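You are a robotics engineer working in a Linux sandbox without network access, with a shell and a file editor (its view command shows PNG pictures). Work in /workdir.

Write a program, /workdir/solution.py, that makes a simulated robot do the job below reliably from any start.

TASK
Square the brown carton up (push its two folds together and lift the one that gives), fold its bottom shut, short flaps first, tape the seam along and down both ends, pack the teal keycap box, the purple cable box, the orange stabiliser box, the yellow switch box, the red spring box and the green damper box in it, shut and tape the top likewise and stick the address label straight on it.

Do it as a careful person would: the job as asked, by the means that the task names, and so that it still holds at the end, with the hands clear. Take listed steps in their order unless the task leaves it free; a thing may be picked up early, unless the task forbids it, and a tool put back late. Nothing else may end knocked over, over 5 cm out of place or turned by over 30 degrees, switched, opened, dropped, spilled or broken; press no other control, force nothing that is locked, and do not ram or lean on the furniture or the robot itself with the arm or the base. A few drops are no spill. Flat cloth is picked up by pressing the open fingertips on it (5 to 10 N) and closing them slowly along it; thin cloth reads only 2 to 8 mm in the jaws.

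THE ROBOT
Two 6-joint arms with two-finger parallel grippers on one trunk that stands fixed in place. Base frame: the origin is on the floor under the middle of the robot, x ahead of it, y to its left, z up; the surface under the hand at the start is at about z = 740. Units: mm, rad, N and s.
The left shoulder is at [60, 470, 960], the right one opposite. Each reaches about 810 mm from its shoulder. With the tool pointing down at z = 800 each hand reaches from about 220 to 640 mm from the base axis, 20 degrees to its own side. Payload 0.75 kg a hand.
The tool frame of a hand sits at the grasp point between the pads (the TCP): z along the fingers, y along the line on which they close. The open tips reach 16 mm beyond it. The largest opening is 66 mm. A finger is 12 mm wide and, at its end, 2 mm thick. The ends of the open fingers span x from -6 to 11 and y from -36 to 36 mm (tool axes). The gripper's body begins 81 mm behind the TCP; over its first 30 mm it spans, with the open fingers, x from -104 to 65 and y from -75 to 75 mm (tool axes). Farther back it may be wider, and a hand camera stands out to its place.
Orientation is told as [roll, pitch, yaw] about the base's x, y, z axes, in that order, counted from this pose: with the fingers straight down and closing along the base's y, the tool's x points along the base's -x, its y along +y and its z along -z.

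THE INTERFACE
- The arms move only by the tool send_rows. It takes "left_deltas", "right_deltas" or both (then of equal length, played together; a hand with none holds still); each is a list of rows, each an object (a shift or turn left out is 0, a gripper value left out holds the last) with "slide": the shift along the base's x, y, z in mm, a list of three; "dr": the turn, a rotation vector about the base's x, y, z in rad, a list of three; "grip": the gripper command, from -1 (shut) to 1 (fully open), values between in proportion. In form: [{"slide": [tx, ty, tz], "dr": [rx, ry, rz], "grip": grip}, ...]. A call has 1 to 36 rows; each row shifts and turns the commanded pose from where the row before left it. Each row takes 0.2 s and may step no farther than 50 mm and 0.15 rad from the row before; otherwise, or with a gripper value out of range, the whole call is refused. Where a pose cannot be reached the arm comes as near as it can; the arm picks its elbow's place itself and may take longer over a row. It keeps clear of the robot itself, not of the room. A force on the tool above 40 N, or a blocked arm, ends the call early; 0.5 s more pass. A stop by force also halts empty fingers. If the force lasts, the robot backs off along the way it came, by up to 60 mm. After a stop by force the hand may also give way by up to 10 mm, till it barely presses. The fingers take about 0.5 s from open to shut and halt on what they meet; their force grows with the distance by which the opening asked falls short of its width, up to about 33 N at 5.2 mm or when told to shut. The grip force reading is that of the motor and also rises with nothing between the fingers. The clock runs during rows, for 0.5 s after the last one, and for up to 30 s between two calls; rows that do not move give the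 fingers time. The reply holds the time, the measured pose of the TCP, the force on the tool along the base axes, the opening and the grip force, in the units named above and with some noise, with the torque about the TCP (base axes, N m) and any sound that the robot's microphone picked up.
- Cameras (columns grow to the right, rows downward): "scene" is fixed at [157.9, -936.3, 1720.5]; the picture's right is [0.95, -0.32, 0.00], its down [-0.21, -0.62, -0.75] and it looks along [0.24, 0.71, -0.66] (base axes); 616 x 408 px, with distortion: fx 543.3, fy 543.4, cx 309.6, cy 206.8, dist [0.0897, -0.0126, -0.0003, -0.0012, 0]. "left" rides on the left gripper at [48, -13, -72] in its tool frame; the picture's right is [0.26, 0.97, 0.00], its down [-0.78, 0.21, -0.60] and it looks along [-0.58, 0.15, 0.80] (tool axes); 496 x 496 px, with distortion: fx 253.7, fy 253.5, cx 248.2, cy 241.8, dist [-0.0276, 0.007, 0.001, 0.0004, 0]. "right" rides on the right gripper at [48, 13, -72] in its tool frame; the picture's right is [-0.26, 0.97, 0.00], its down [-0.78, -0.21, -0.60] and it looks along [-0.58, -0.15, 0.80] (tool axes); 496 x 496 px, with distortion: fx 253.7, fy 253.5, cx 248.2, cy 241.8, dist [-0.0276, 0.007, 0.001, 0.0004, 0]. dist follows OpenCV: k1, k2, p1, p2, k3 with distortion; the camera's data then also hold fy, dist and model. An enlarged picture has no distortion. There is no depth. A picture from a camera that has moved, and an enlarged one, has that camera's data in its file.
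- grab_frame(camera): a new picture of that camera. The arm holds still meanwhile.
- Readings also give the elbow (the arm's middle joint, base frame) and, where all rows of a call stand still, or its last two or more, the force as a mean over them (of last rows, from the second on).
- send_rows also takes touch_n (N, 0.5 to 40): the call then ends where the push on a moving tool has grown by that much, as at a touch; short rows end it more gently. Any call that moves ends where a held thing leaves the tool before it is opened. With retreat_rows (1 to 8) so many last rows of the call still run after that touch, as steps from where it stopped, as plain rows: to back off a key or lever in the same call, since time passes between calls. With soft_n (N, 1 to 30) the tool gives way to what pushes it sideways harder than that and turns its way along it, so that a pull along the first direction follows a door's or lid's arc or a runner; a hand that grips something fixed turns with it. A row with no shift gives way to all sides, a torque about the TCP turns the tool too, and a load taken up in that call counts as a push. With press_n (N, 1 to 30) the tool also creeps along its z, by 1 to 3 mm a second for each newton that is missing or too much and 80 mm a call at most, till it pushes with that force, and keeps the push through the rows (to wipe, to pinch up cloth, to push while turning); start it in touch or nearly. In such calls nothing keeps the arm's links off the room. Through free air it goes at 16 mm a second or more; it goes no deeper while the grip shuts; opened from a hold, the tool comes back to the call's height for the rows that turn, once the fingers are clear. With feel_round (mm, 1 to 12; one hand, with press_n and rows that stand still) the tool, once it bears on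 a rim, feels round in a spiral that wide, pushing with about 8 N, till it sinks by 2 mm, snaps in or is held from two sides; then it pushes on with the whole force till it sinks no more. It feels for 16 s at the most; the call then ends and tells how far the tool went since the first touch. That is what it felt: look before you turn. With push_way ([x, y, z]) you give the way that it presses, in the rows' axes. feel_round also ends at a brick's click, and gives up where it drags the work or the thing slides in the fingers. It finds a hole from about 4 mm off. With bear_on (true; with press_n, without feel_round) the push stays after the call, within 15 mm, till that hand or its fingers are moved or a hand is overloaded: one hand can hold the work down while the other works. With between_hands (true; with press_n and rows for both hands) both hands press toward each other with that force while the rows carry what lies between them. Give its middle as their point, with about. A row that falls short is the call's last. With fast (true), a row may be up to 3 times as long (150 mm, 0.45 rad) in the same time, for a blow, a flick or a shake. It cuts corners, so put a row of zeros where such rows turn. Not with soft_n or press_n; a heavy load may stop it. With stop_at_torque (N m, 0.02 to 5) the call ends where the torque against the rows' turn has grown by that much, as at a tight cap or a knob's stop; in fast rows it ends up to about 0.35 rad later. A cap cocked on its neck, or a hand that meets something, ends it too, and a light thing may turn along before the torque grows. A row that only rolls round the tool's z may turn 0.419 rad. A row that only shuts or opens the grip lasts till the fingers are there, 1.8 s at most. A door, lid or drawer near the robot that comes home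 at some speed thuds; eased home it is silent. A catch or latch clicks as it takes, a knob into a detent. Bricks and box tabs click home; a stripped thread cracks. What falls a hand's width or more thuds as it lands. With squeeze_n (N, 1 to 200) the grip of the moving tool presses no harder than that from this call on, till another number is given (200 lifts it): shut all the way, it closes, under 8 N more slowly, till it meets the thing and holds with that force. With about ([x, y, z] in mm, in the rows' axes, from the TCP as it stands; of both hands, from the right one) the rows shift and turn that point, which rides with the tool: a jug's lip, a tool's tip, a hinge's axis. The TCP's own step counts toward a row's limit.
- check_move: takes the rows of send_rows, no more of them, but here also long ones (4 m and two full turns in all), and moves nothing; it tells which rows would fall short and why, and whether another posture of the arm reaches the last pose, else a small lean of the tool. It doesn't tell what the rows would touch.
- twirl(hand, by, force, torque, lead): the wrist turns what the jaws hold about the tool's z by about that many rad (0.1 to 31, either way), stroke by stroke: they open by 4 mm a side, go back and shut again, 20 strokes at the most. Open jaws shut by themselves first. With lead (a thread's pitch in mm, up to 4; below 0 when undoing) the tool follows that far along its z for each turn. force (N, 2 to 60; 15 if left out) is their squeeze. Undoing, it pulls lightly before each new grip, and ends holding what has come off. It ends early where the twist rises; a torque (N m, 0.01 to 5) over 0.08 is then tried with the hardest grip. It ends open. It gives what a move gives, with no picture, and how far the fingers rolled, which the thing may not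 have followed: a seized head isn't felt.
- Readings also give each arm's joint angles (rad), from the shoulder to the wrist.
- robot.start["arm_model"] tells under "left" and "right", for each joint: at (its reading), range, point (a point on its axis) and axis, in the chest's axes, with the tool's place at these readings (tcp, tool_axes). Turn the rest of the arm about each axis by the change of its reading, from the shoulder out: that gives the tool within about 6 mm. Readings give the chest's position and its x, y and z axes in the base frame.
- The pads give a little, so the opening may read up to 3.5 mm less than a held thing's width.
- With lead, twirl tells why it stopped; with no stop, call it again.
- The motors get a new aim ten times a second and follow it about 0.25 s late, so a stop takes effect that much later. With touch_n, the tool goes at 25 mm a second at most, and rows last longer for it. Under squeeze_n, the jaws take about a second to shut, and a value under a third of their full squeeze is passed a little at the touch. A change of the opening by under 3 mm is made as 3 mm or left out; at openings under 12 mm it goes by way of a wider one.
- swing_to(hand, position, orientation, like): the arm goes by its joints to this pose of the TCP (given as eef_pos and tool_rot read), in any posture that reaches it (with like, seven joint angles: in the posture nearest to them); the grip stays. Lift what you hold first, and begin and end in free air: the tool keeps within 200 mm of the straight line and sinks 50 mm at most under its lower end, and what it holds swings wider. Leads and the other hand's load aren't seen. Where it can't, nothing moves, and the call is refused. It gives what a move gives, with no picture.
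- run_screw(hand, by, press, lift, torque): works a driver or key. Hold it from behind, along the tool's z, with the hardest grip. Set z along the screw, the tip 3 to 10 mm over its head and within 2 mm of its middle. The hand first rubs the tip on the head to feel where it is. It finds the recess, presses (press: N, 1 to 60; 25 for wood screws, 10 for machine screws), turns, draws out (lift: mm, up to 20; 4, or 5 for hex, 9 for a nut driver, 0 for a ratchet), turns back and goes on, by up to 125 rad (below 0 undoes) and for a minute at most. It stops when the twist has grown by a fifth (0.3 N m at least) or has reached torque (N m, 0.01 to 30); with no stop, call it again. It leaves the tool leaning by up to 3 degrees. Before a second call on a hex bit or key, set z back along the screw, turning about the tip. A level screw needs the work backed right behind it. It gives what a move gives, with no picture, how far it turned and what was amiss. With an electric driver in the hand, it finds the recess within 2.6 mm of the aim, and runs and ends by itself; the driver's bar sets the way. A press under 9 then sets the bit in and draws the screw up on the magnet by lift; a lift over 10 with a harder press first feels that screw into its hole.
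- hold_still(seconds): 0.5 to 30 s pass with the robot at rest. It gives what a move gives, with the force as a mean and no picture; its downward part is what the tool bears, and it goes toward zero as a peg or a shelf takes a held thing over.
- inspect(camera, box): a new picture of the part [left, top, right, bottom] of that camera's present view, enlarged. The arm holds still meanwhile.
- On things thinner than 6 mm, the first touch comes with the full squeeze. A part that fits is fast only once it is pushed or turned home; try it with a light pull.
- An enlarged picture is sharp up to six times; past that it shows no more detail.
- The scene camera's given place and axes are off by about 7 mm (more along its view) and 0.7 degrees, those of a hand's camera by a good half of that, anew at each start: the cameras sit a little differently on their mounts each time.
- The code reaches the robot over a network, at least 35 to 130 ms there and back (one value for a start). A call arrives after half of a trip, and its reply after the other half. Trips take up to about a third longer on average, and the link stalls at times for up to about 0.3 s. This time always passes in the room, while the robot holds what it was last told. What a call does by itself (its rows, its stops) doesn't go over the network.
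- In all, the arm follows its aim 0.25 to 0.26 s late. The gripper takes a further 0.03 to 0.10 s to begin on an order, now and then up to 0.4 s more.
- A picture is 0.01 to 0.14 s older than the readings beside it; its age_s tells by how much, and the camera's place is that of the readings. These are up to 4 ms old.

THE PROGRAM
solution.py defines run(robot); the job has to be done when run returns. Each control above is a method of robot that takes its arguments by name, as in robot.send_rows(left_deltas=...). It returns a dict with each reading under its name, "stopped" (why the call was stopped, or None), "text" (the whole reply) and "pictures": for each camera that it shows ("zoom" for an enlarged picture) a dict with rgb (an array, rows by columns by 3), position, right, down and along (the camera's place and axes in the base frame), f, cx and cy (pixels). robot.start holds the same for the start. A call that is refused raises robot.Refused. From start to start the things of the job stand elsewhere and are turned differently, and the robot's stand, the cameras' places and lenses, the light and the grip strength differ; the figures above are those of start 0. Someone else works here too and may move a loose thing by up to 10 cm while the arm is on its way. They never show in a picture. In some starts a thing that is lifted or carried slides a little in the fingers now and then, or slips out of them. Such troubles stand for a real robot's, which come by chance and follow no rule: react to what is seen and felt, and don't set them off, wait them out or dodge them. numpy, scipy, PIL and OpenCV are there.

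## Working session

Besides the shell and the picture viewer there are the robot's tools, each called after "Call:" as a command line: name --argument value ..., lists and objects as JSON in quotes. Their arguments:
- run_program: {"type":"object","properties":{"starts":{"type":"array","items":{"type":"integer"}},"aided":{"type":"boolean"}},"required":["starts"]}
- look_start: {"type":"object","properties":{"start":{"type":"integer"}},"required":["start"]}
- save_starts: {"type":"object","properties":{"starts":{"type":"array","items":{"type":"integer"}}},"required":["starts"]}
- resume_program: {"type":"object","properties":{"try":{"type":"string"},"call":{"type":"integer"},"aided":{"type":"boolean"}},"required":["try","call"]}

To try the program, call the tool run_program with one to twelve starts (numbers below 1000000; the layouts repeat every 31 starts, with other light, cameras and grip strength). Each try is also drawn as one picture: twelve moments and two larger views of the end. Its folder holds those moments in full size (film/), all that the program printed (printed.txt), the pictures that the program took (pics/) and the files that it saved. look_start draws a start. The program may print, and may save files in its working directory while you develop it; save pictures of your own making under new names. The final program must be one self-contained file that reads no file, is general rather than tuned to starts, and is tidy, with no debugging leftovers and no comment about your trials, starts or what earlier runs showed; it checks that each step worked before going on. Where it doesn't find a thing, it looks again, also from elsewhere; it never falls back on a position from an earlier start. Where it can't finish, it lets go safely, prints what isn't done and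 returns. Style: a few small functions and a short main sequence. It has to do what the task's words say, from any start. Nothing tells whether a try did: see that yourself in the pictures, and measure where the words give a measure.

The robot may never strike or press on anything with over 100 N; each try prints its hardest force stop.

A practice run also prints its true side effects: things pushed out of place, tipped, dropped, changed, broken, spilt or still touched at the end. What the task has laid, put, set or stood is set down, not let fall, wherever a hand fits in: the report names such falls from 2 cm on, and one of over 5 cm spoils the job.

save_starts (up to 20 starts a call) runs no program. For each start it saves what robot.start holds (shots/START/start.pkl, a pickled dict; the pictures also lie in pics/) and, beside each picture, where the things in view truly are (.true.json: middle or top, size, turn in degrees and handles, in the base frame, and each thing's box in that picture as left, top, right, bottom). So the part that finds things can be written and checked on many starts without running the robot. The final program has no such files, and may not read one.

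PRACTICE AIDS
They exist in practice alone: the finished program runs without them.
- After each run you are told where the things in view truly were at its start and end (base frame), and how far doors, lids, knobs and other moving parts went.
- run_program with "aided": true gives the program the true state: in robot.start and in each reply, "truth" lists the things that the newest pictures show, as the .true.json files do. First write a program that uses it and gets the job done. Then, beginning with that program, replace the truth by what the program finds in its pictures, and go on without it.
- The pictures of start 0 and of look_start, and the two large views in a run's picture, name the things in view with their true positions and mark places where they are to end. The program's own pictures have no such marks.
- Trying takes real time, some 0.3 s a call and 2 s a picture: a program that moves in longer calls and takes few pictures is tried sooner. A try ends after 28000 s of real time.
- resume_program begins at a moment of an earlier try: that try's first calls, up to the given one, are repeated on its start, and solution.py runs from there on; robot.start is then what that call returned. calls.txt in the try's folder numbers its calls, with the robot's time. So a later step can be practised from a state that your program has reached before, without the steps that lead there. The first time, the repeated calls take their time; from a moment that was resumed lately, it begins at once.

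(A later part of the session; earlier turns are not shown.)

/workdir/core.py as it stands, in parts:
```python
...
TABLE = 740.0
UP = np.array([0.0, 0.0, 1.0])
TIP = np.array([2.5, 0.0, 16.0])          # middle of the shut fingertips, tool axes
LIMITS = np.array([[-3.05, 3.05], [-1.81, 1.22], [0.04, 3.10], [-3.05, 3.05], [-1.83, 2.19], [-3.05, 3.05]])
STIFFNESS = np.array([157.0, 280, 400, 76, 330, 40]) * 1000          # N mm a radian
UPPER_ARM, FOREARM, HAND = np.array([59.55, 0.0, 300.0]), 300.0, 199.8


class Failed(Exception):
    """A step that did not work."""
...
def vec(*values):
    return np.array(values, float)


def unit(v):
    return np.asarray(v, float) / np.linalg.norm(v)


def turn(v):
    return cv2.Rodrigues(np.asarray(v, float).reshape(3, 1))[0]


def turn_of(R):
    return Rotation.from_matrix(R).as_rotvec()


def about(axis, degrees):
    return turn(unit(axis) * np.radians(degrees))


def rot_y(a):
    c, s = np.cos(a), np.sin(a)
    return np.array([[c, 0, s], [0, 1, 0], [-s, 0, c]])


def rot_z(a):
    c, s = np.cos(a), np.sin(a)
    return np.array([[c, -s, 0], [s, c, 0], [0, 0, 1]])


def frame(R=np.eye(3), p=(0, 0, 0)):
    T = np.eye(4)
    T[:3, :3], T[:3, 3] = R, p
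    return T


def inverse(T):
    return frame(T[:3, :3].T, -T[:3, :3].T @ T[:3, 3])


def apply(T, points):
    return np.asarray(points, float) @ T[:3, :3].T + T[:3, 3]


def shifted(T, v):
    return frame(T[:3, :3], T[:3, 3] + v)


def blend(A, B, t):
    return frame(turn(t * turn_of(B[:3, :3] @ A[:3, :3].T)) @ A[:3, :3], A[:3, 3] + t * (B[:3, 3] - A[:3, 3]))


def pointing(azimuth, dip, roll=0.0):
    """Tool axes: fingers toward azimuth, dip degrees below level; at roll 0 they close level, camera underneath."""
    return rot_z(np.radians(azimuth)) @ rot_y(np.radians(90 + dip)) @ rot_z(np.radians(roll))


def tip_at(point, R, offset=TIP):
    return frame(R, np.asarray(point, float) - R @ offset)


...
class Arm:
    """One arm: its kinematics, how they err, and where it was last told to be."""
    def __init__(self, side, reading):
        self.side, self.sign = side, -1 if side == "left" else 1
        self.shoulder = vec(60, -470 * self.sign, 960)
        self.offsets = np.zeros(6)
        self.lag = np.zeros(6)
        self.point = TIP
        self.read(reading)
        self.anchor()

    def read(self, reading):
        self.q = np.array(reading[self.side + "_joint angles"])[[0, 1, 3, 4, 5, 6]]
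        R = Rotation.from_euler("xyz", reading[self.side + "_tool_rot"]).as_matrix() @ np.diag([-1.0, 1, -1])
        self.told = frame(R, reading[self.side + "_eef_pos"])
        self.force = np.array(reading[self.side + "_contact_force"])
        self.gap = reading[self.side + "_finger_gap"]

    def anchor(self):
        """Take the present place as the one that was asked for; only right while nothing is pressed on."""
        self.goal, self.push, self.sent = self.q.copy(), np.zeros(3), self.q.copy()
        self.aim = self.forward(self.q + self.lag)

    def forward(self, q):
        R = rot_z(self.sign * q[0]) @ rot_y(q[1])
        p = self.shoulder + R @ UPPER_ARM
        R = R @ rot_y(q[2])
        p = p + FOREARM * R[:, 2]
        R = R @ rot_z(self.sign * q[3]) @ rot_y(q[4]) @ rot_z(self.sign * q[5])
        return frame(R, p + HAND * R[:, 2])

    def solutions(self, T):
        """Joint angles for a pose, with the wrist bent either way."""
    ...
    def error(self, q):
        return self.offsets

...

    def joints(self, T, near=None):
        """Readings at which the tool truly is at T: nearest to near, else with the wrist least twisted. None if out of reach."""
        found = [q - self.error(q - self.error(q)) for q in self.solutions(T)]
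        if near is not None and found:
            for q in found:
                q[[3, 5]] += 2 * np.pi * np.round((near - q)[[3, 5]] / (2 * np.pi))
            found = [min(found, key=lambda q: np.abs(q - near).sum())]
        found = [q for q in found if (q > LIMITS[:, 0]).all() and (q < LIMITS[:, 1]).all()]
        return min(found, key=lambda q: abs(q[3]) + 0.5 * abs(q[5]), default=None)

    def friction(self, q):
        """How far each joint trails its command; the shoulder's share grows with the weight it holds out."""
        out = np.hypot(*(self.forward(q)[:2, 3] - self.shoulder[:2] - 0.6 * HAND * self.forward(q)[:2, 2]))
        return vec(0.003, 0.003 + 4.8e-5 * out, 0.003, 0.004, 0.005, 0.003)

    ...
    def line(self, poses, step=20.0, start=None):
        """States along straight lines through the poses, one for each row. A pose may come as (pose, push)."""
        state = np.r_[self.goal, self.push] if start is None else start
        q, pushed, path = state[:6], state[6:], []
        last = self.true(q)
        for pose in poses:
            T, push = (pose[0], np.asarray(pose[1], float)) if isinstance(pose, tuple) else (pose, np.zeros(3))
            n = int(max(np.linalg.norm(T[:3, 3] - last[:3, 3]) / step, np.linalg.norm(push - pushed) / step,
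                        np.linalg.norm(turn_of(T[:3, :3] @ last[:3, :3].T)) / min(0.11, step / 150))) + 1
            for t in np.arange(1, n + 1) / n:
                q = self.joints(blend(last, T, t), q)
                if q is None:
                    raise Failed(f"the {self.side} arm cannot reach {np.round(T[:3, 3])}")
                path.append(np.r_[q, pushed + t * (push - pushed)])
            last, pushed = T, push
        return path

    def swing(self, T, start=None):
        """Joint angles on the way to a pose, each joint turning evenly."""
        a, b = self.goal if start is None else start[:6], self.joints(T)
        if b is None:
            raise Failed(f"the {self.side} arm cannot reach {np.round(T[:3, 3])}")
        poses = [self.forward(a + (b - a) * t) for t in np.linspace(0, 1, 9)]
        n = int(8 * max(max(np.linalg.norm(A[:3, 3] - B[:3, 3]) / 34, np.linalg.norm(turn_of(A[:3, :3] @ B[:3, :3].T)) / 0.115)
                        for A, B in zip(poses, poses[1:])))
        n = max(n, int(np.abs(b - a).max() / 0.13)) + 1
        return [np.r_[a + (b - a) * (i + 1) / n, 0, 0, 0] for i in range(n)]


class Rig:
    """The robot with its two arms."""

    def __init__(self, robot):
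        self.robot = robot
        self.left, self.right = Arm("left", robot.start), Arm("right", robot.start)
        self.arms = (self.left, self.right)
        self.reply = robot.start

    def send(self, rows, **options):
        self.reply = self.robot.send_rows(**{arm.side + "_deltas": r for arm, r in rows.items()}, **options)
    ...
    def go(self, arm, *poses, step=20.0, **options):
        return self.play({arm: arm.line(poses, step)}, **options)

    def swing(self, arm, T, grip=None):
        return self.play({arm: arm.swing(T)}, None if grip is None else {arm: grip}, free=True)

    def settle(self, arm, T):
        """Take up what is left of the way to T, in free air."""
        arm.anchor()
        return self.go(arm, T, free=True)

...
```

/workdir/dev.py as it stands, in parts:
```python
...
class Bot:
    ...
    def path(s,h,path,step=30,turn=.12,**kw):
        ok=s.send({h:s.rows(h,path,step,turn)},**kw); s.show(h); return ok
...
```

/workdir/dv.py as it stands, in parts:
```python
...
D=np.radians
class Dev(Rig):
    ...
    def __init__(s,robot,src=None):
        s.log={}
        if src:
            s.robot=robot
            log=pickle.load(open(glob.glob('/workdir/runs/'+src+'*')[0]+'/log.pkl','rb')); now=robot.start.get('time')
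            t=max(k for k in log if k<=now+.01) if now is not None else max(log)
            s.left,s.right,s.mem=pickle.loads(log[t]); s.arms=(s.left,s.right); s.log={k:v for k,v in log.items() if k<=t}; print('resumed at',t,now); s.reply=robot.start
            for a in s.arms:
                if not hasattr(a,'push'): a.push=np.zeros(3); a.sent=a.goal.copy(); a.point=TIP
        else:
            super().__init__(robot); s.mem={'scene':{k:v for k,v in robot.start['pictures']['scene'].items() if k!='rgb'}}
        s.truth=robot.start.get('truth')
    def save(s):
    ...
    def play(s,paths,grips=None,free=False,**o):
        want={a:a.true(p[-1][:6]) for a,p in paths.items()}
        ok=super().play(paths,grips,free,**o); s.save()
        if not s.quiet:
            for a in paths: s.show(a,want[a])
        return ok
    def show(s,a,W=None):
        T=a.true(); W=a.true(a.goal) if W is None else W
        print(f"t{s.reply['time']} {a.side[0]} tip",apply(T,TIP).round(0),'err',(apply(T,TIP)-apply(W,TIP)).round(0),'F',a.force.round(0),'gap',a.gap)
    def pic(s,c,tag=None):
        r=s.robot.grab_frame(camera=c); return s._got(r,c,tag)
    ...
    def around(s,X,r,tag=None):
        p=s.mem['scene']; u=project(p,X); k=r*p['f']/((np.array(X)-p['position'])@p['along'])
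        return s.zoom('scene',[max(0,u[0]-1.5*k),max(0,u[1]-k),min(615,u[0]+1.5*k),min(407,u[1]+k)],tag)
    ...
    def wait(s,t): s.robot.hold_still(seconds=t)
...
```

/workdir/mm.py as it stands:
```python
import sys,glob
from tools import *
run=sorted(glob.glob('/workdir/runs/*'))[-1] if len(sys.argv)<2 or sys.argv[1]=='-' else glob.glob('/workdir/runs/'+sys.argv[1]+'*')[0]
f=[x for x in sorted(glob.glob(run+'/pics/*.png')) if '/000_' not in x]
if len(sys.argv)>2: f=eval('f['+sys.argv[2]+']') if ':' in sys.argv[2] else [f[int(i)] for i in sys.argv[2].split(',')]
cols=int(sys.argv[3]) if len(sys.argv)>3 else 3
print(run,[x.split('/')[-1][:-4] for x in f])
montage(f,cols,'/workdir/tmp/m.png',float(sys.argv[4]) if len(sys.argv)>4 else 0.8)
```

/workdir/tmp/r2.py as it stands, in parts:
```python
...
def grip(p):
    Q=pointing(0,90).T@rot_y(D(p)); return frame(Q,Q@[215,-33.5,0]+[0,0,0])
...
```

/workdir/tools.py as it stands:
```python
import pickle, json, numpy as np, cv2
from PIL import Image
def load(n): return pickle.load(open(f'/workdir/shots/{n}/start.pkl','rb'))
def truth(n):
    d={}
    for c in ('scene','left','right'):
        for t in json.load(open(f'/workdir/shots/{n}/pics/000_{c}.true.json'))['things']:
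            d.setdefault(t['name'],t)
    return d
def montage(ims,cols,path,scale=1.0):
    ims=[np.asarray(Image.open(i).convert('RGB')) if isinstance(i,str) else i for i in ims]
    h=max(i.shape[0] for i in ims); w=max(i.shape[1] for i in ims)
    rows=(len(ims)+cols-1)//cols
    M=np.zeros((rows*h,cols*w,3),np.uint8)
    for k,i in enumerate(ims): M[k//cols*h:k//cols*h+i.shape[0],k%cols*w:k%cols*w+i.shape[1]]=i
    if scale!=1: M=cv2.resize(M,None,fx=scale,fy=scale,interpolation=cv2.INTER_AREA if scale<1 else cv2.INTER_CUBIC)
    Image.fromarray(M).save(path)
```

```bash
cd /workdir; for r in 016 017 018; do echo == $r; ls runs/${r}_start0 | tr '\n' ' '; cut -c1-130 runs/${r}_start0/printed.txt | head -40; done
```

```text
== 016
calls.txt film film.png log.pkl pics printed.txt solution.py resumed at 18.7 18.7
t20.1 l tip [425. 205. 737.] err [-6. -0. -4.] F [ 2.  6. -9.] gap 0.0
t20.1 r tip [ 409. -182.  791.] err [-2.  0.  1.] F [-1. -8. -4.] gap 0.0
   dist 390.5
     bbf=0 bw=171 carton [427, 91, 749] yaw -93.0 tilt 4 lbf=0 ltf=0 lw=8 rbf=0
t21.8 l tip [427. 209. 737.] err [-4.  4. -4.] F [ 1.  6. -4.] gap 0.0
t21.8 r tip [ 412. -172.  821.] err [ 1. -4. -0.] F [-1. -9. -4.] gap 0.0
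   dist 389.7
     bbf=0 bw=167 carton [430, 96, 755] yaw -93.0 tilt 6 lbf=0 ltf=0 lw=12 rbf=0 rtf=0
t23.7 l tip [429. 207. 737.] err [-2.  2. -4.] F [-0.  3.  3.] gap 0.0
t23.7 r tip [ 411. -144.  853.] err [-2. -1. -1.] F [ 0. -3. -4.] gap 0.0
   dist 370.6
     bbf=0 bw=139 carton [431, 93, 744] yaw -93.0 tilt 1 lbf=0 ltf=0 lw=41 rbf=0 rtf=0
t25.6 l tip [427. 206. 736.] err [-4.  1. -5.] F [-0.  3.  3.] gap 0.0
t25.6 r tip [ 415. -113.  876.] err [ 1. -4. -4.] F [ -6. -10.   5.] gap 0.0
   dist 349.1
     bbf=0 bw=122 carton [432, 92, 742] yaw -92.0 tilt 0 lbf=0 ltf=0 lw=57 rbf=0 rtf=0 rw=57
t27.5 l tip [426. 206. 737.] err [-5.  1. -4.] F [-0.  2.  4.] gap 0.0
t27.5 r tip [421. -74. 895.] err [ 4. -3. -0.] F [-5. -9.  9.] gap 0.0
   dist 321.8
     bbf=0 bw=106 carton [431, 92, 742] yaw -92.0 tilt 0 lbf=0 ltf=0 lw=73 rbf=0 rtf=0 rw=73
t29.4 l tip [427. 206. 737.] err [-4.  1. -4.] F [1. 3. 2.] gap 0.0
t29.4 r tip [422. -29. 902.] err [3. 1. 1.] F [-4. -7.  8.] gap 0.0
   dist 287.4
     bbf=0 bw=89 carton [431, 92, 743] yaw -92.0 tilt 0 lbf=0 ltf=0 lw=90 rbf=0 rtf=0 rw=90
t30.7 l tip [426. 206. 737.] err [-5.  1. -4.] F [0. 2. 2.] gap 0.0
t30.7 r tip [423.  -9. 901.] err [3. 2. 1.] F [-4. -5. 10.] gap 0.0
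   dist 270.5
     bbf=0 bw=82 carton [431, 92, 743] yaw -92.0 tilt 1 lbf=0 ltf=0 lw=98 rbf=0 rtf=0 rw=98
t36.6 r tip [ 412. -184.  841.] err [ 1. -0. -1.] F [ 2. -1.  3.] gap 0.0
     bw=146 carton [431, 93, 742] yaw -93.0 tilt 0 fbf=0 lbf=0 ltf=0 lw=33 rbf=0 rtf=0
     bw=146 carton [431, 92, 742] yaw -93.0 tilt 0 lbf=0 ltf=0 lw=33 rbf=0 rtf=0
     bw=146 carton [431, 92, 742] yaw -93.0 tilt 0 lbf=0 ltf=0 lw=33 rbf=0 rtf=0
== 017
calls.txt film film.png log.pkl pics printed.txt solution.py resumed at 30.7 30.7
held 25 s
     bbf=0 bw=93 carton [432, 92, 742] yaw -92.0 tilt 0 lbf=0 ltf=0 lw=86 rbf=0 rtf=0 rw=86
     bbf=0 bw=104 carton [432, 92, 742] yaw -92.0 tilt 0 lbf=0 ltf=0 lw=75 rbf=0 rtf=0 rw=75
     bbf=0 bw=114 carton [432, 92, 742] yaw -92.0 tilt 0 lbf=0 ltf=0 lw=65 rbf=0 rtf=0 rw=65
     bbf=0 bw=135 carton [431, 92, 742] yaw -93.0 tilt 0 lbf=0 ltf=0 lw=45 rbf=0 rtf=0 rw=45
     bbf=0 bw=135 carton [431, 92, 742] yaw -93.0 tilt 0 lbf=0 ltf=0 lw=45 rbf=0 rtf=0 rw=45
     bw=135 carton [431, 92, 742] yaw -93.0 tilt 0 fbf=0 lbf=0 ltf=0 lw=45 rbf=0 rtf=0 rw=45
     carton [431, 92, 742] yaw -93.0 tilt 0 fbf=0 lbf=0 ltf=0 lw=45 rbf=0 rtf=0 rw=45
     carton [431, 92, 742] yaw -93.0 tilt 0 fbf=0 lbf=0 ltf=0 lw=45 rbf=0 rtf=0 rw=45
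     bw=104 carton [434, 99, 786] yaw -91.0 tilt 22 fbf=0 lbf=0 ltf=0 lw=75 rbf=0 rtf=0 rw=75
     bw=104 carton [434, 99, 787] yaw -91.0 tilt 22 fbf=0 lbf=0 ltf=0 lw=75 rbf=0 rtf=0 rw=75
     bbf=0 btf=0 bw=110 carton [454, 167, 742] yaw -89.0 tilt 0 ltf=0 lw=70 rbf=0 rtf=0 rw=70
     bbf=0 btf=0 bw=111 carton [460, 203, 742] yaw -91.0 tilt 0 lbf=0 lw=68 rbf=0 rtf=0 rw=68
t82.9 r tip [420.  24. 866.] err [ -4.  -6. -26.] F [ -8. -10.   0.] gap 0.0
     bbf=0 bw=112 carton [466, 235, 742] yaw -93.0 tilt 0 lbf=0 ltf=0 lw=68 rbf=0 rtf=0 rw=68
t84.8 r tip [421.  61. 843.] err [ -4.  -6. -29.] F [ -9. -10.   1.] gap 0.0
     bbf=0 bw=107 carton [467, 243, 742] yaw -94.0 tilt 0 lbf=0 ltf=0 lw=72 rbf=0 rtf=0 rw=72
t86.7 r tip [421.  90. 812.] err [ -6.  -8. -32.] F [-10. -12.   1.] gap 0.0
     bbf=0 bw=108 carton [469, 251, 742] yaw -95.0 tilt 0 lbf=0 ltf=0 lw=72 rbf=0 rtf=0 rw=72
t88.2 r tip [421. 105. 788.] err [ -7.  -8. -33.] F [-11. -14.   2.] gap 0.0
overbent
     bbf=0 bw=108 carton [469, 252, 742] yaw -95.0 tilt 0 lbf=0 ltf=0 lw=71 rbf=0 rtf=0 rw=71
     bbf=0 bw=114 carton [469, 252, 742] yaw -95.0 tilt 0 lbf=0 ltf=0 lw=66 rbf=0 rtf=0 rw=66
     bbf=0 btf=0 bw=122 carton [469, 252, 742] yaw -95.0 tilt 0 lbf=0 lw=57 rbf=0 rtf=0 rw=57
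     bbf=0 btf=0 bw=135 carton [469, 252, 742] yaw -95.0 tilt 0 lbf=0 lw=45 rbf=0 rtf=0 rw=45
     bbf=0 bw=135 carton [469, 252, 742] yaw -95.0 tilt 0 lbf=0 ltf=0 lw=45 rbf=0 rtf=0 rw=45
     bbf=0 bw=135 carton [469, 252, 742] yaw -95.0 tilt 0 lbf=0 ltf=0 lw=45 rbf=0 rtf=0 rw=45
     bbf=0 bw=135 carton [469, 252, 742] yaw -95.0 tilt 0 lbf=0 ltf=0 lw=45 rbf=0 rtf=0 rw=45
     bw=135 carton [469, 252, 742] yaw -95.0 tilt 0 fbf=0 lbf=0 ltf=0 lw=45 rbf=0 rtf=0 rw=45
     carton [469, 252, 742] yaw -95.0 tilt 0 fbf=0 lbf=0 ltf=0 lw=45 rbf=0 rtf=0 rw=45
     carton [469, 252, 742] yaw -95.0 tilt 0 fbf=0 lbf=0 ltf=0 lw=45 rbf=0 rtf=0 rw=45
     carton [469, 252, 742] yaw -95.0 tilt 0 fbf=0 lbf=0 ltf=0 lw=45 rbf=0 rw=45
     carton [469, 252, 742] yaw -95.0 tilt 0 fbf=0 ftf=0 lbf=0 ltf=0 lw=45 rw=45
== 018
calls.txt film film.png log.pkl pics printed.txt solution.py resumed at 30.7 30.7
     bbf=0 bw=81 carton [431, 92, 743] yaw -92.0 tilt 1 lbf=0 ltf=0 lw=98 rbf=0 rtf=0 rw=98
     bbf=0 btf=0 bw=81 carton [431, 92, 742] yaw -92.0 tilt 0 fbf=0 lw=98 rbf=0 rtf=0 rw=98
     bbf=0 btf=0 bw=102 carton [432, 172, 742] yaw -96.0 tilt 0 lbf=0 lw=77 rbf=0 rtf=0 rw=77
t36.8 r tip [417.  20. 858.] err [ -6.  -7. -33.] F [-8. -9.  1.] gap 0.0
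     bbf=0 btf=0 bw=103 carton [435, 204, 742] yaw -96.0 tilt 0 lbf=0 lw=77 rbf=0 rtf=0 rw=77
t38.7 r tip [420.  56. 837.] err [ -6.  -8. -35.] F [ -9. -11.   0.] gap 0.0
     bbf=0 bw=103 carton [437, 227, 742] yaw -97.0 tilt 0 lbf=0 ltf=0 lw=76 rbf=0 rtf=0 rw=76
t40.6 r tip [420.  86. 804.] err [ -7.  -9. -40.] F [-10. -13.   1.] gap 0.0
     bbf=0 bw=104 carton [438, 238, 742] yaw -96.0 tilt 0 lbf=0 ltf=0 lw=75 rbf=0 rtf=0 rw=75
t42.0 r tip [420. 100. 779.] err [ -8. -11. -42.] F [-11. -15.   1.] gap 0.0
overbent
     btf=0 bw=108 carton [439, 239, 746] yaw -96.0 tilt 2 lbf=0 ltf=0 lw=71 rbf=0 rtf=0 rw=71
     btf=0 bw=115 carton [439, 240, 742] yaw -96.0 tilt 0 lbf=0 ltf=0 lw=64 rbf=0 rtf=0 rw=64
     bbf=0 btf=0 bw=138 carton [439, 240, 742] yaw -96.0 tilt 0 lbf=0 lw=41 rbf=0 rtf=0 rw=41
     btf=0 bw=138 carton [439, 240, 742] yaw -96.0 tilt 0 lbf=0 ltf=0 lw=41 rbf=0 rtf=0 rw=41
     btf=0 bw=138 carton [439, 240, 742] yaw -96.0 tilt 0 lbf=0 ltf=0 lw=41 rbf=0 rtf=0 rw=41
     bw=138 carton [439, 240, 742] yaw -96.0 tilt 0 lbf=0 ltf=0 lw=41 rbf=0 rtf=0 rw=41
     carton [439, 240, 742] yaw -96.0 tilt 0 fbf=0 lbf=0 ltf=0 lw=41 rbf=0 rtf=0 rw=41
     carton [439, 240, 742] yaw -96.0 tilt 0 fbf=0 lbf=0 ltf=0 lw=41 rbf=0 rtf=0 rw=41
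```

```bash
cd /workdir; cat >> dv.py <<'EOF'

def cartonpose(truth,guess=None):
    """frame at the middle of the tube (x to the top end, y to the left fold, z from front to back wall), and the walls' angle"""
    E={t['name'][13:]:t for t in truth if t['name'].startswith('brown carton')}
    def model(v):
        th=v[6]; e=vec(0,-np.cos(th),np.sin(th)); A=vec(0,115,0)-80*e; B=vec(0,-115,0)-80*e; C=B+160*e; Dd=A+160*e; X=vec(1,0,0); n=vec(0,np.sin(th),np.cos(th))
        P={'':((A+B)/2-1.5*UP,None),'left wall':(Dd,-X),'back wall':(C,-X),'right wall':(B,-X)}
        for end,s in (('bottom',-1),('top',1)):
            P[f'front {end} flap']=((A+B)/2+48*s*X,vec(0,-s,0)); P[f'back {end} flap']=((C+Dd)/2+48*s*X,vec(0,s,0))
            P[f'left {end} flap']=((A+Dd)/2+44*s*X,-s*e); P[f'right {end} flap']=((B+C)/2+44*s*X,s*e)
        return P
    def res(v,G):
        Q=turn(v[:3])@G; P=model(v); r=[]
        for k,t in E.items():
            if k in P:
                r+=list(Q@P[k][0]+v[3:6]-t.get('pivot',t.get('centre')))
                if P[k][1] is not None: r+=list(60*(Q@P[k][1]-t['axis']))
                if k in('left wall','right wall'): r.append(2*(np.degrees(v[6])-t['now']))
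                if k=='back wall': r.append(2*(np.degrees(v[6])-179.5+t['now']))
        return np.r_[r,v[:3]*.1,(v[6]-np.pi/2)*.1]
    c=np.mean([t.get('centre',t.get('top')) for t in E.values()],0)
    fits=[(least_squares(res,np.r_[0,0,0,c,1.2],args=(G,)),G) for G in (np.eye(3),rot_y(np.pi/2),rot_y(-np.pi/2),rot_z(np.pi)@rot_y(np.pi/2),rot_z(np.pi)@rot_y(-np.pi/2))]
    f,G=min(fits,key=lambda x:x[0].cost); v=f.x
    return frame(turn(v[:3])@G,v[3:6]),np.degrees(v[6]),np.sqrt(2*f.cost/len(f.fun))
def seecarton(b,cam='scene',show=True):
    b.pic(cam); K,th,e=cartonpose(b.truth); K=b.mem['K']=K; b.mem['th']=th
    if show:
        fl=' '.join(sorted(''.join(w[0] for w in t['name'].split()[2:4])+'=%d'%t['now'] for t in b.truth if t['name'].endswith('flap')))
        print('    K',K[:3,3].round(0),'top',K[:3,0].round(2),'left az %.0f'%np.degrees(np.arctan2(K[1,1],K[0,1])),'th %.0f e%.1f'%(th,e),fl)
    return K,th
EOF
python3 - <<'EOF'
import sys; sys.path.insert(0,'/workdir')
from dv import *; import tools
for n in (0,3,12):
    t=list(tools.truth(n).values()); print(cartonpose(t))
EOF
cat runs/016_start0/solution.py; cat runs/016_start0/calls.txt | tail -22 | cut -c1-100
```

```text
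(array([[  1. ,   0. ,   0. , 476. ],
       [ -0. ,   1. ,  -0. ,  10. ],
       [ -0. ,   0. ,   1. , 746.3],
       [  0. ,   0. ,   0. ,   1. ]]), np.float64(2.159387299707529), np.float64(0.46333395829921886))
(array([[  0.9 ,  -0.43,   0.01, 350.49],
       [  0.43,   0.9 ,   0.  , -18.84],
       [ -0.01,   0.  ,   1.  , 746.06],
       [  0.  ,   0.  ,   0.  ,   1.  ]]), np.float64(2.2307690507609244), np.float64(0.5243294373387172))
(array([[  0.3 ,   0.95,  -0.  , 447.86],
       [ -0.95,   0.3 ,  -0.  ,  49.47],
       [ -0.  ,   0.  ,   1.  , 746.64],
       [  0.  ,   0.  ,   0.  ,   1.  ]]), np.float64(2.365875725088291), np.float64(0.5403310181660533))
import sys; sys.path.insert(0,'/workdir')
from dv import *
def run(robot):
    b=Dev(robot,'015'); L,R=b.arms
    C=frame(about(UP,-3),[425,88,0])
    Q=C[:3,:3]; Y=Q[:,1]
    P=lambda y,z,x=0: apply(C,[x,y,z])
    RL=lambda d: Q@pointing(-90,d,-90); RR=lambda d: Q@pointing(90,d)
    zl=741
    dist=lambda: print('   dist',np.linalg.norm(apply(L.true(),TIP)-apply(R.true(),TIP)).round(1))
    def arc(t): return P(-115-160*np.cos(D(t))-3,741+160*np.sin(D(t)))
    def dg(t): return unit(P(115,743)-arc(t))
    for t,dl,dr,f in ((18,55,55,10),(30,55,55,6),(45,50,55,4),(60,47,55,4),(75,45,55,4),(90,43,55,4),(97,43,55,4)):
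        b.play({L:L.line([(tip_at(P(117,zl),RL(dl)),-f*Y-4*UP)],8),R:R.line([(tip_at(arc(t),RR(dr)),f*dg(t))],8)}); dist()
        b.pic('scene'); b.state()
    b.play({R:R.line([(tip_at(arc(t),RR(55)),2*dg(t)) for t in (85,75,65)]+[tip_at(arc(55)-15*dg(55),RR(55)),tip_at(arc(35)-25*dg(55),RR(55))],8)})
    for i in range(3):
        b.pic('scene'); b.state(); b.wait(5)
11 18.7 s send_rows
12 20.1 s send_rows
13 20.2 s grab_frame
14 21.8 s send_rows
15 21.9 s grab_frame
16 23.7 s send_rows
17 23.8 s grab_frame
18 25.6 s send_rows
19 25.7 s grab_frame
20 27.5 s send_rows
21 27.6 s grab_frame
22 29.4 s send_rows
23 29.5 s grab_frame
24 30.7 s send_rows
25 30.8 s grab_frame
26 36.6 s send_rows
27 36.7 s grab_frame
28 42.3 s hold_still
29 42.4 s grab_frame
30 48.0 s hold_still
31 48.1 s grab_frame
32 53.7 s hold_still
```

```bash
cd /workdir; cat > solution.py <<'EOF'
import sys; sys.path.insert(0,'/workdir')
from dv import *
def run(robot):
    b=Dev(robot,'016'); L,R=b.arms; b.quiet=True
    C=frame(about(UP,-3),[425,88,0]); Q=C[:3,:3]
    P=lambda y,z,x=0: apply(C,[x,y,z])
    RR=lambda d: Q@pointing(90,d)
    def arc(t): return P(-115-160*np.cos(D(t))-3,741+160*np.sin(D(t)))
    def dg(t): return unit(P(115,743)-arc(t))
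    b.wait(4)
    b.play({R:R.line([(tip_at(arc(t),RR(55)),2*dg(t)) for t in (85,75,65)]+[tip_at(arc(55)-15*dg(55),RR(55)),tip_at(arc(40)-35*dg(55),RR(55))],8)})
    b.play({R:R.line([tip_at([400,-260,900],RR(55))]),L:L.line([tip_at(P(150,770),Q@pointing(-90,45,-90)),tip_at([380,300,880],pointing(-70,30,-90))])},free=True)
    K,th=seecarton(b)
    if b.robot.__class__.__name__=='Fake': K,th=frame(Q,[428,30,797]),42
    h=80*np.sin(D(th))
    H=lambda d: frame(pointing(-25,0,-90),vec(-130+20,0,h+1.5)-d*pointing(-25,0,-90)[:,2])
    b.play({L:L.line([shifted(K@H(70),[0,120,30]),K@H(70)])},{L:1},free=True); b.show(L)
    b.go(L,K@H(0),step=12); b.show(L); print(b.grip(L,-1)); seecarton(b)
    yaw0=np.arctan2(K[1,0],K[0,0]); goal=vec(410,20)
    def at(t,c):
        f=t*np.pi/2; return frame(rot_z(yaw0+t*(D(18)-yaw0))@rot_y(f),[*(K[:2,3]+t*(goal-K[:2,3])),740+c+130*np.sin(f)+(h+3)*np.cos(f)])
    for ts in ((.1,.2,.3),(.4,.5,.6),(.7,.8,.9,1)):
        b.go(L,*[at(t,15)@H(0) for t in ts],step=15); b.show(L); seecarton(b)
    b.go(L,at(1,0)@H(0),step=6); b.show(L); seecarton(b)
    b.grip(L,0.2); b.go(L,at(1,0)@H(60)); seecarton(b); b.around([410,20,860],200)
EOF
T=30.7 python3 dry.py | tail -3
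```

```text
resumed at 30.7 30.7
    K [476.  10. 746.] top [ 1. -0. -0.] left az 90 th 2 e0.5 bb=0 fb=0 lb=0 rb=0Traceback (most recent call last):
  File "/workdir/dry.py", line 30, in <module>
    os.chdir('/workdir/tmp'); runpy.run_path('/workdir/solution.py')['run'](f); print('dry ok',f.t)
                              ~~~~~~~~~~~~~~~~~~~~~~~~~~~~~~~~~~~~~~~~~~~~~^^^
  File "/workdir/solution.py", line 17, in run
    b.play({L:L.line([shifted(K@H(70),[0,120,30]),K@H(70)])},{L:1},free=True); b.show(L)
              ~~~~~~^^^^^^^^^^^^^^^^^^^^^^^^^^^^^^^^^^^^^^^
  File "/workdir/core.py", line 181, in line
    raise Failed(f"the {self.side} arm cannot reach {np.round(T[:3, 3])}")
core.Failed: the left arm cannot reach [256. 189. 882.]
```

```bash
cd /workdir; python3 - <<'EOF'
import re
s=open('dry.py').read()
s=s.replace("os.chdir('/workdir/tmp');","""oj=Arm.joints
def j2(s,T,near=None):
    q=oj(s,T,near)
    if q is None: j2.last=(T[:3,3].round(0),[np.degrees(x).round(0) for x in s.solutions(T)],None if near is None else np.degrees(near).round(0))
    return q
Arm.joints=j2
import atexit
atexit.register(lambda: hasattr(j2,'last') and print('last unreachable',*j2.last))
os.chdir('/workdir/tmp');""")
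open('dry.py','w').write(s)
EOF
T=30.7 python3 dry.py 2>&1| tail -1; python3 - <<'EOF'
import sys; sys.path.insert(0,'/workdir')
from dv import *; import tools
a=Arm('left',tools.load(0)); print(np.degrees(LIMITS).round(0).tolist())
for az,dip,p in ((-25,0,(256,69,852)),(-25,0,(320,30,852)),(-45,0,(320,30,852)),(-45,0,(260,100,852)),(-70,30,(380,300,880)),(-90,45,(425,200,740))):
  for roll in (-90,90):
    print(az,dip,roll,p,[np.degrees(q).round(0) for q in a.solutions(frame(pointing(az,dip,roll),p))])
EOF
```

```text
last unreachable [297. 230. 884.] [array([  51.,   21.,  163., -171.,   85.,  -92.]), array([ 51.,  21., 163.,   9., -85.,  88.])] [ 37.  17. 163. 171.  77. -93.]
[[-175.0, 175.0], [-104.0, 70.0], [2.0, 178.0], [-175.0, 175.0], [-105.0, 125.0], [-175.0, 175.0]]
-25 0 -90 (256, 69, 852) [array([  87.,   42.,  124., -117.,   84., -102.]), array([ 87.,  42., 124.,  63., -84.,  78.])]
-25 0 90 (256, 69, 852) [array([  87.,   42.,  124., -117.,   84.,   78.]), array([  87.,   42.,  124.,   63.,  -84., -102.])]
-25 0 -90 (320, 30, 852) [array([  77.,   45.,  114., -126.,   77., -107.]), array([ 77.,  45., 114.,  54., -77.,  73.])]
-25 0 90 (320, 30, 852) [array([  77.,   45.,  114., -126.,   77.,   73.]), array([  77.,   45.,  114.,   54.,  -77., -107.])]
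-45 0 -90 (320, 30, 852) [array([  68.,   42.,  123., -156.,   77.,  -96.]), array([ 68.,  42., 123.,  24., -77.,  84.])]
-45 0 90 (320, 30, 852) [array([  68.,   42.,  123., -156.,   77.,   84.]), array([ 68.,  42., 123.,  24., -77., -96.])]
-45 0 -90 (260, 100, 852) [array([  76.,   40.,  140., -149.,   90.,  -90.]), array([ 76.,  40., 140.,  31., -90.,  90.])]
-45 0 90 (260, 100, 852) [array([  76.,   40.,  140., -149.,   90.,   90.]), array([ 76.,  40., 140.,  31., -90., -90.])]
-70 30 -90 (380, 300, 880) [array([  2.,  11., 140.,  93.,  54., -56.]), array([  2.,  11., 140., -87., -54., 124.])]
-70 30 90 (380, 300, 880) [array([  2.,  11., 140.,  93.,  54., 124.]), array([  2.,  11., 140., -87., -54., -56.])]
-90 45 -90 (425, 200, 740) [array([ 19.,  42., 110.,  79.,  43., -48.]), array([  19.,   42.,  110., -101.,  -43.,  132.])]
-90 45 90 (425, 200, 740) [array([ 19.,  42., 110.,  79.,  43., 132.]), array([  19.,   42.,  110., -101.,  -43.,  -48.])]
```

```bash
cd /workdir; python3 - <<'EOF'
s=open('core.py').read()
s=s.replace('''UPPER_ARM, FOREARM, HAND = np.array([59.55, 0.0, 300.0]), 300.0, 199.8
''','''UPPER_ARM, FOREARM, HAND = np.array([59.55, 0.0, 300.0]), 300.0, 199.8
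HULL = np.array([[2, y, z] for y in (-38, 0, 38) for z in (16, -35)] + [[x, y, -95] for x in (-30, 30) for y in (-80, 80)]
                + [[x, y, z] for x in (-104, 0, 65) for y in (-35, 35) for z in (-81, -140)], float)     # outline of a hand
''')
a=s.index('    def joints(self, T, near=None):'); e=s.index('    def friction(self, q):')
s=s[:a]+'''    def postures(self, T, near=None):
        """Readings at which the tool truly is at T: all there are, or only the one that follows on near."""
        found = [q - self.error(q - self.error(q)) for q in self.solutions(T)]
        if near is not None and found:
            for q in found:
                q[[3, 5]] += 2 * np.pi * np.round((near - q)[[3, 5]] / (2 * np.pi))
            found = [min(found, key=lambda q: np.abs(q - near).sum())]
        return [q for q in found if (q > LIMITS[:, 0]).all() and (q < LIMITS[:, 1]).all()]

    def outline(self, q):
        """Points on the hand, on what it holds and round the forearm."""
        T = self.forward(q)
        wrist = T[:3, 3] - HAND * T[:3, 2]
        elbow = self.shoulder + rot_z(self.sign * q[0]) @ rot_y(q[1]) @ UPPER_ARM
        forearm = [p + d for p in np.linspace(wrist, elbow, 4) for d in 35 * np.r_[np.eye(3), -np.eye(3)]]
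        return np.r_[apply(T, np.r_[HULL, self.load]), forearm]

'''+s[e:]
s=s.replace('''        self.point = TIP
        self.read''','''        self.point, self.load = TIP, np.zeros((0, 3))
        self.read''')
s=s.replace('''                q = self.joints(blend(last, T, t), q)
                if q is None:
                    raise Failed(f"the {self.side} arm cannot reach {np.round(T[:3, 3])}")
''','''                found = self.postures(blend(last, T, t), q)
                if not found:
                    raise Failed(f"the {self.side} arm cannot reach {np.round(T[:3, 3])}")
                q = found[0]
''')
a=s.index('    def swing(self, T, start=None):'); e=s.index('class Rig:')
s=s[:a]+'''    def best(self, *ways):
        """Of several ways through poses, the one that suits the arm best: its number and the posture to begin it in."""
        options = []
        for number, poses in enumerate(ways):
            for q in self.postures(poses[0]):
                try:
                    path = np.array([q] + [state[:6] for state in self.line(poses, 25, np.r_[q, 0, 0, 0])])
                except Failed:
                    continue
                slack = np.minimum(path - LIMITS[:, 0], LIMITS[:, 1] - path).min()
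                cost = 6 * np.abs(np.diff(path, axis=0)).max() + 8 * max(0, 0.25 - slack) + 0.1 * np.abs(q - self.goal).sum()
                options.append((cost + 0.3 * number / len(ways), number, q))
        if not options:
            raise Failed(f"the {self.side} arm cannot reach {np.round(ways[0][-1][:3, 3])}")
        return min(options, key=lambda option: option[0])[1:]

    def sweep(self, *postures):
        """States on the way through postures, each joint turning evenly."""
        path = []
        for a, b in zip((self.goal,) + postures, postures):
            poses = [self.forward(q) for q in np.linspace(a, b, 9)]
            pace = max(max(np.linalg.norm(A[:3, 3] - B[:3, 3]) / 36, np.linalg.norm(turn_of(A[:3, :3] @ B[:3, :3].T)) / 0.12)
                       for A, B in zip(poses, poses[1:]))
            n = int(max(8 * pace, np.abs(b - a).max() / 0.14)) + 1
            path += [np.r_[q, 0, 0, 0] for q in np.linspace(a, b, n + 1)[1:]]
        return path


'''+s[e:]
a=s.index('    def swing(self, arm, T, grip=None):'); e=s.index('    def settle(')
s=s[:a]+'''    def clearance(self, arm, q):
        """How far the arm in this posture keeps from the table, the things on it, the trunk and the other arm."""
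        points, other = arm.outline(q), self.arms[arm is self.left]
        gaps = [points[:, 2].min() - TABLE, np.hypot(*points[:, :2].T).min() - 70,
                np.linalg.norm(points[:, None] - other.outline(other.goal), axis=2).min() - 45]
        for T, half in self.obstacles.values():
            gaps.append((np.abs(apply(inverse(T), points)) - half).max(axis=1).min())
        return min(gaps)

    def way(self, arm, q):
        """A path to the posture q that keeps clear of everything, if need be by way of raised postures."""
        a = arm.goal

        def raised(p, share, waist=None):
            return np.r_[p[0] if waist is None else waist, p[1:3] + share * (vec(-0.45, 1.85) - p[1:3]), p[3:]]

        detours = [()] + [vias for share in (0.25, 0.5, 1.0) for vias in (
            (raised((a + q) / 2, share),), (raised(q, share),), (raised(a, share),), (raised(a, share), raised(q, share)))]
        detours.append((raised(a, 1), raised(a, 1, 0.2), raised(q, 1, 0.2), raised(q, 1)))
        ends, best = [self.clearance(arm, p) for p in (a, q)], (-np.inf, None)
        for vias in detours:
            path = arm.sweep(*vias, q)
            spare = min(self.clearance(arm, state[:6]) - min(35, ends[0] - 4 + 4 * i, ends[1] - 4 + 4 * (len(path) - i - 1))
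                        for i, state in enumerate(path))
            best = max(best, (spare, path), key=lambda option: option[0])
            if spare >= 0:
                break
        if best[0] < -25:
            raise Failed(f"the {arm.side} arm finds no clear way")
        return best[1]

    def travel(self, arm, *ways, grip=None):
        """Go through free air to the beginning of the best of these ways, and tell which that is."""
        number, q = arm.best(*ways)
        for _ in range(3):
            self.play({arm: self.way(arm, q)}, None if grip is None else {arm: grip})
            if np.abs(arm.q - q).max() < 0.35:
                return number
            arm.anchor()
        raise Failed(f"the {arm.side} arm did not get to its place")

'''+s[e:]
s=s.replace('''        self.reply = robot.start

    def send''','''        self.reply, self.obstacles = robot.start, {}

    def send''')
open('core.py','w').write(s)
s=open('dv.py').read()
s=s.replace("a.point=TIP\n","a.point=TIP\n                if not hasattr(a,'load'): a.load=np.zeros((0,3))\n            s.obstacles=s.mem.setdefault('obstacles',{})\n")
s=s.replace("if k!='rgb'}}\n","if k!='rgb'},'obstacles':s.obstacles}\n")
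s=s.replace("K=b.mem['K']=K; b.mem['th']=th\n","K=b.mem['K']=K; b.mem['th']=th; b.obstacles['carton']=(K,vec(130,118+80*abs(np.cos(D(th))),3+80*np.sin(D(th))))\n")
open('dv.py','w').write(s)
s=open('dry.py').read()
s=s.replace("oj=Arm.joints","oj=Arm.postures").replace("Arm.joints=j2","Arm.postures=j2").replace("if q is None: j2","if not q: j2")
open('dry.py','w').write(s)
EOF
cat > solution.py <<'EOF'
import sys; sys.path.insert(0,'/workdir')
from dv import *
def run(robot):
    b=Dev(robot,'016'); L,R=b.arms; b.quiet=True
    C=frame(about(UP,-3),[425,88,0]); Q=C[:3,:3]
    P=lambda y,z,x=0: apply(C,[x,y,z])
    RR=lambda d: Q@pointing(90,d)
    def arc(t): return P(-115-160*np.cos(D(t))-3,741+160*np.sin(D(t)))
    def dg(t): return unit(P(115,743)-arc(t))
    b.wait(4)
    b.play({R:R.line([(tip_at(arc(t),RR(55)),2*dg(t)) for t in (85,75,65)]+[tip_at(arc(55)-15*dg(55),RR(55)),tip_at(arc(40)-35*dg(55),RR(55))],8)})
    b.play({R:R.line([tip_at([400,-300,900],RR(55))]),L:L.line([tip_at(P(150,770),Q@pointing(-90,45,-90)),tip_at([400,300,850],pointing(-90,45,-90))])},free=True)
    K,th=seecarton(b)
    if b.robot.__class__.__name__=='Fake': K,th=frame(Q,[428,30,797]),42; b.obstacles['carton']=(K,vec(130,177,57))
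    h=80*np.sin(D(th))
    yaw0=np.arctan2(K[1,0],K[0,0]); goal=vec(410,20)
    def at(t,c):
        f=t*np.pi/2; return frame(rot_z(yaw0+t*(D(18)-yaw0))@rot_y(f),[*(K[:2,3]+t*(goal-K[:2,3])),740+c+130*np.sin(f)+(h+3)*np.cos(f)])
    Hs=[frame(pointing(az,0,roll),vec(-110,0,h+1.5)) for az,roll in ((-25,-90),(-35,90),(-10,-90),(-20,90))]
    back=lambda d: frame(p=[0,0,-d])
    n=b.travel(L,*[[K@H@back(70),K@H]+[at(t,15)@H for t in np.linspace(.1,1,10)]+[at(1,0)@H@back(60)] for H in Hs],grip=1); H=Hs[n]; b.show(L); print(n,np.degrees(L.q).round())
    b.go(L,K@H,step=12); b.show(L); print(b.grip(L,-1)); seecarton(b)
    for ts in ((.1,.2,.3),(.4,.5,.6),(.7,.8,.9,1)):
        b.go(L,*[at(t,15)@H for t in ts],step=15); b.show(L); seecarton(b); print(np.degrees(L.q).round())
    b.go(L,at(1,0)@H,step=6); b.show(L); seecarton(b)
    b.grip(L,0.2); b.go(L,at(1,0)@H@back(60)); seecarton(b); b.around([410,20,860],200)
EOF
T=30.7 python3 dry.py 2>&1 | tail -22
```

```text
resumed at 30.7 30.7
    K [476.  10. 746.] top [ 1. -0. -0.] left az 90 th 2 e0.5 bb=0 fb=0 lb=0 rb=0
t45.4 l tip [269.  59. 852.] err [0. 0. 0.] F [ 0. -0.  0.] gap 66
3 [  88.   43.  122. -114.   83.   76.]
t47.1 l tip [334.  32. 852.] err [0. 0. 0.] F [ 0. -0.  0.] gap 66
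0
    K [476.  10. 746.] top [ 1. -0. -0.] left az 90 th 2 e0.5 bb=0 fb=0 lb=0 rb=0
t50.3 l tip [364.  20. 956.] err [0. 0. 0.] F [ 0. -0.  0.] gap 0
    K [476.  10. 746.] top [ 1. -0. -0.] left az 90 th 2 e0.5 bb=0 fb=0 lb=0 rb=0
[ 73.  20. 105. -86.  47.  35.]
t52.0 l tip [ 407.   19. 1002.] err [0. 0. 0.] F [ 0. -0.  0.] gap 0
    K [476.  10. 746.] top [ 1. -0. -0.] left az 90 th 2 e0.5 bb=0 fb=0 lb=0 rb=0
[ 62.  20.  80. -32.  51. -11.]
t54.1 l tip [463.  34. 979.] err [0. 0. 0.] F [ 0. -0.  0.] gap 0
    K [476.  10. 746.] top [ 1. -0. -0.] left az 90 th 2 e0.5 bb=0 fb=0 lb=0 rb=0
[ 44.  38.  48.  10.  77. -29.]
t55.2 l tip [463.  34. 964.] err [0. 0. 0.] F [ 0. -0.  0.] gap 0
    K [476.  10. 746.] top [ 1. -0. -0.] left az 90 th 2 e0.5 bb=0 fb=0 lb=0 rb=0
    K [476.  10. 746.] top [ 1. -0. -0.] left az 90 th 2 e0.5 bb=0 fb=0 lb=0 rb=0
dry ok 57.0
last unreachable [ 380.   20. 1004.] [array([ 66.,  19.,  89., -48.,  46.,   1.]), array([  66.,   19.,   89.,  132.,  -46., -179.])] [  68.   18.   93.  122.  -45. -171.]
```

Call:
resume_program --try "016_start0" --call 24 --aided true

```text
start 0: the program ran to its end; ended at 64 s after 20 calls; force stops 0; side effects: none; picture: runs/028_start0/film.png
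truly, at the start (base frame, mm): brown carton middle [476.0, 90.0, 742.0], turned -90.0 degrees; teal keycap box middle [350.0, 297.0, 758.0], turned -171.0 degrees; brown carton inside top [434.0, 90.0, 823.0], turned -90.0 degrees; purple cable box middle [675.0, 276.0, 758.0], turned -111.0 degrees; orange stabiliser box middle [565.0, 276.0, 758.0], turned -35.0 degrees; yellow switch box middle [327.0, 436.0, 758.0], turned 48.0 degrees; red spring box middle [566.0, 486.0, 758.0], turned 163.0 degrees; green damper box middle [657.0, 169.0, 758.0], turned -115.0 degrees; address label middle [561.0, -400.0, 815.0], turned -90.0 degrees; brown carton back bottom flap middle [387.0, -70.0, 751.0], turned to 0.0 degrees (shut 90.0, open 0.0); brown carton front bottom flap middle [387.0, 90.0, 742.0], turned to 0.0 degrees (shut 90.0, open 0.0); brown carton left bottom flap middle [391.0, 125.0, 748.0], turned to 0.0 degrees (shut 90.0, open 0.0); brown carton right bottom flap middle [391.0, -105.0, 745.0], turned to -0.0 degrees (shut 90.0, open 0.0); brown carton back wall middle [476.0, -70.0, 751.0], turned to 178.0 degrees (shut 90.0, open 0.0); brown carton left wall middle [476.0, 125.0, 748.0], turned to 2.0 degrees (shut 90.0, open 0.0); brown carton right wall middle [476.0, -105.0, 745.0], turned to 2.0 degrees (shut 90.0, open 0.0)
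truly, at the end (base frame, mm): brown carton middle [432.0, 93.0, 742.0], turned -93.0 degrees; teal keycap box middle [350.0, 297.0, 758.0], turned -171.0 degrees; brown carton inside top [390.0, 95.0, 823.0], turned -93.0 degrees; purple cable box middle [675.0, 276.0, 758.0], turned -111.0 degrees; orange stabiliser box middle [565.0, 276.0, 758.0], turned -35.0 degrees; yellow switch box middle [327.0, 436.0, 758.0], turned 48.0 degrees; red spring box middle [566.0, 486.0, 758.0], turned 163.0 degrees; green damper box middle [657.0, 169.0, 758.0], turned -115.0 degrees; address label middle [561.0, -400.0, 815.0], turned -90.0 degrees; blue tape gun middle [495.0, -271.0, 769.0], turned 10.0 degrees; brown carton back wall middle [425.0, -34.0, 843.0], turned to 142.5 degrees (shut 90.0, open 0.0); brown carton back top flap middle [513.0, -39.0, 843.0], turned to 0.0 degrees (shut 90.0, open 0.0); brown carton back bottom flap middle [336.0, -29.0, 843.0], turned to 0.0 degrees (shut 90.0, open 0.0); brown carton left wall middle [435.0, 145.0, 794.0], turned to 37.5 degrees (shut 90.0, open 0.0); label feeder middle [587.0, -400.0, 777.0], turned -90.0 degrees; brown carton right wall middle [421.0, -87.0, 791.0], turned to 37.5 degrees (shut 90.0, open 0.0)
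truly, parts that move: brown carton back bottom flap turns from 90 (shut) to 0 (open) degrees: 0 at the start, 0 to 0 on the way, 0 at the end; brown carton front bottom flap turns from 90 (shut) to 0 (open) degrees: 0 at the start, 0 to 0.5 on the way, 0.5 at the end; brown carton left bottom flap turns from 90 (shut) to 0 (open) degrees: 0 at the start, 0 to 0.3 on the way, 0.3 at the end; brown carton right bottom flap turns from 90 (shut) to 0 (open) degrees: -0 at the start, -0 to 0.1 on the way, 0.1 at the end; brown carton back wall turns from 90 (shut) to 0 (open) degrees: 178 at the start, 81.6 to 178 on the way, 142.5 at the end; brown carton left wall turns from 90 (shut) to 0 (open) degrees: 2 at the start, 2 to 98.4 on the way, 37.5 at the end; brown carton right wall turns from 90 (shut) to 0 (open) degrees: 2 at the start, 2 to 98.4 on the way, 37.5 at the end; brown carton left top flap turns from 90 (shut) to 0 (open) degrees: 0 at the start, 0 to 0 on the way, 0 at the end
resumed at 30.7 30.7
    K [428.  33. 797.] top [ 1.   -0.05  0.  ] left az 87 th 42 e0.5 fb=0 lb=0 lt=0
   >> left hand out of reach, approached as far as the arm can: row 31 (row 31: the arm would meet the robot's body;
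t50.6 l tip [299.  82. 878.] err [0. 0. 0.] F [ 1. -1.  2.] gap 66.0
3 [  85.   37.  121. -107.   82.   70.]
   >> left hand out of reach, approached as far as the arm can: row 1 (row 1: the arm would meet the robot's body; s
t51.4 l tip [300.  79. 869.] err [0. 0. 0.] F [-2.  4.  4.] gap 66.0
0.0
    K [428.  29. 792.] top [ 1.   -0.06  0.  ] left az 87 th 38 e0.6 bb=0 fb=0 lb=0 rb=0
t55.6 l tip [365.  24. 947.] err [  1.   1. -10.] F [-1. -0. -5.] gap 0.0
    K [428.  29. 793.] top [ 1.   -0.06  0.  ] left az 87 th 38 e0.6 bb=0 bt=0 lb=0 rb=0
[ 73.  21. 105. -86.  47.  36.]
t57.5 l tip [408.  21. 981.] err [  1.   0. -21.] F [-4. 10. -3.] gap 0.0
    K [428.  29. 793.] top [ 1.   -0.06  0.  ] left az 87 th 38 e0.5 bb=0 bt=0 rb=0
[ 61.  22.  80. -32.  51. -11.]
t59.9 l tip [466.  35. 955.] err [  2.   1. -24.] F [-12.  10.  -5.] gap 0.0
    K [428.  29. 793.] top [ 1.   -0.06 -0.  ] left az 87 th 38 e0.5 bb=0 bt=0 lt=0 rt=0
[ 44.  41.  46.   9.  78. -28.]
t61.2 l tip [466.  34. 941.] err [  3.  -0. -23.] F [ 13. -12.   3.] gap 0.0
    K [428.  29. 793.] top [ 1.   -0.06 -0.  ] left az 87 th 38 e0.5 bb=0 bt=0 lt=0 rt=0
    K [428.  29. 793.] top [ 1.   -0.06 -0.  ] left az 87 th 38 e0.5 bb=0 bt=0
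```

```bash
cd /workdir; python3 mm.py - -8: 4 0.6
```

```text
/workdir/runs/028_start0 ['039_scene', '044_scene', '046_scene', '048_scene', '050_scene', '052_scene', '055_scene', '056_zoom']
```

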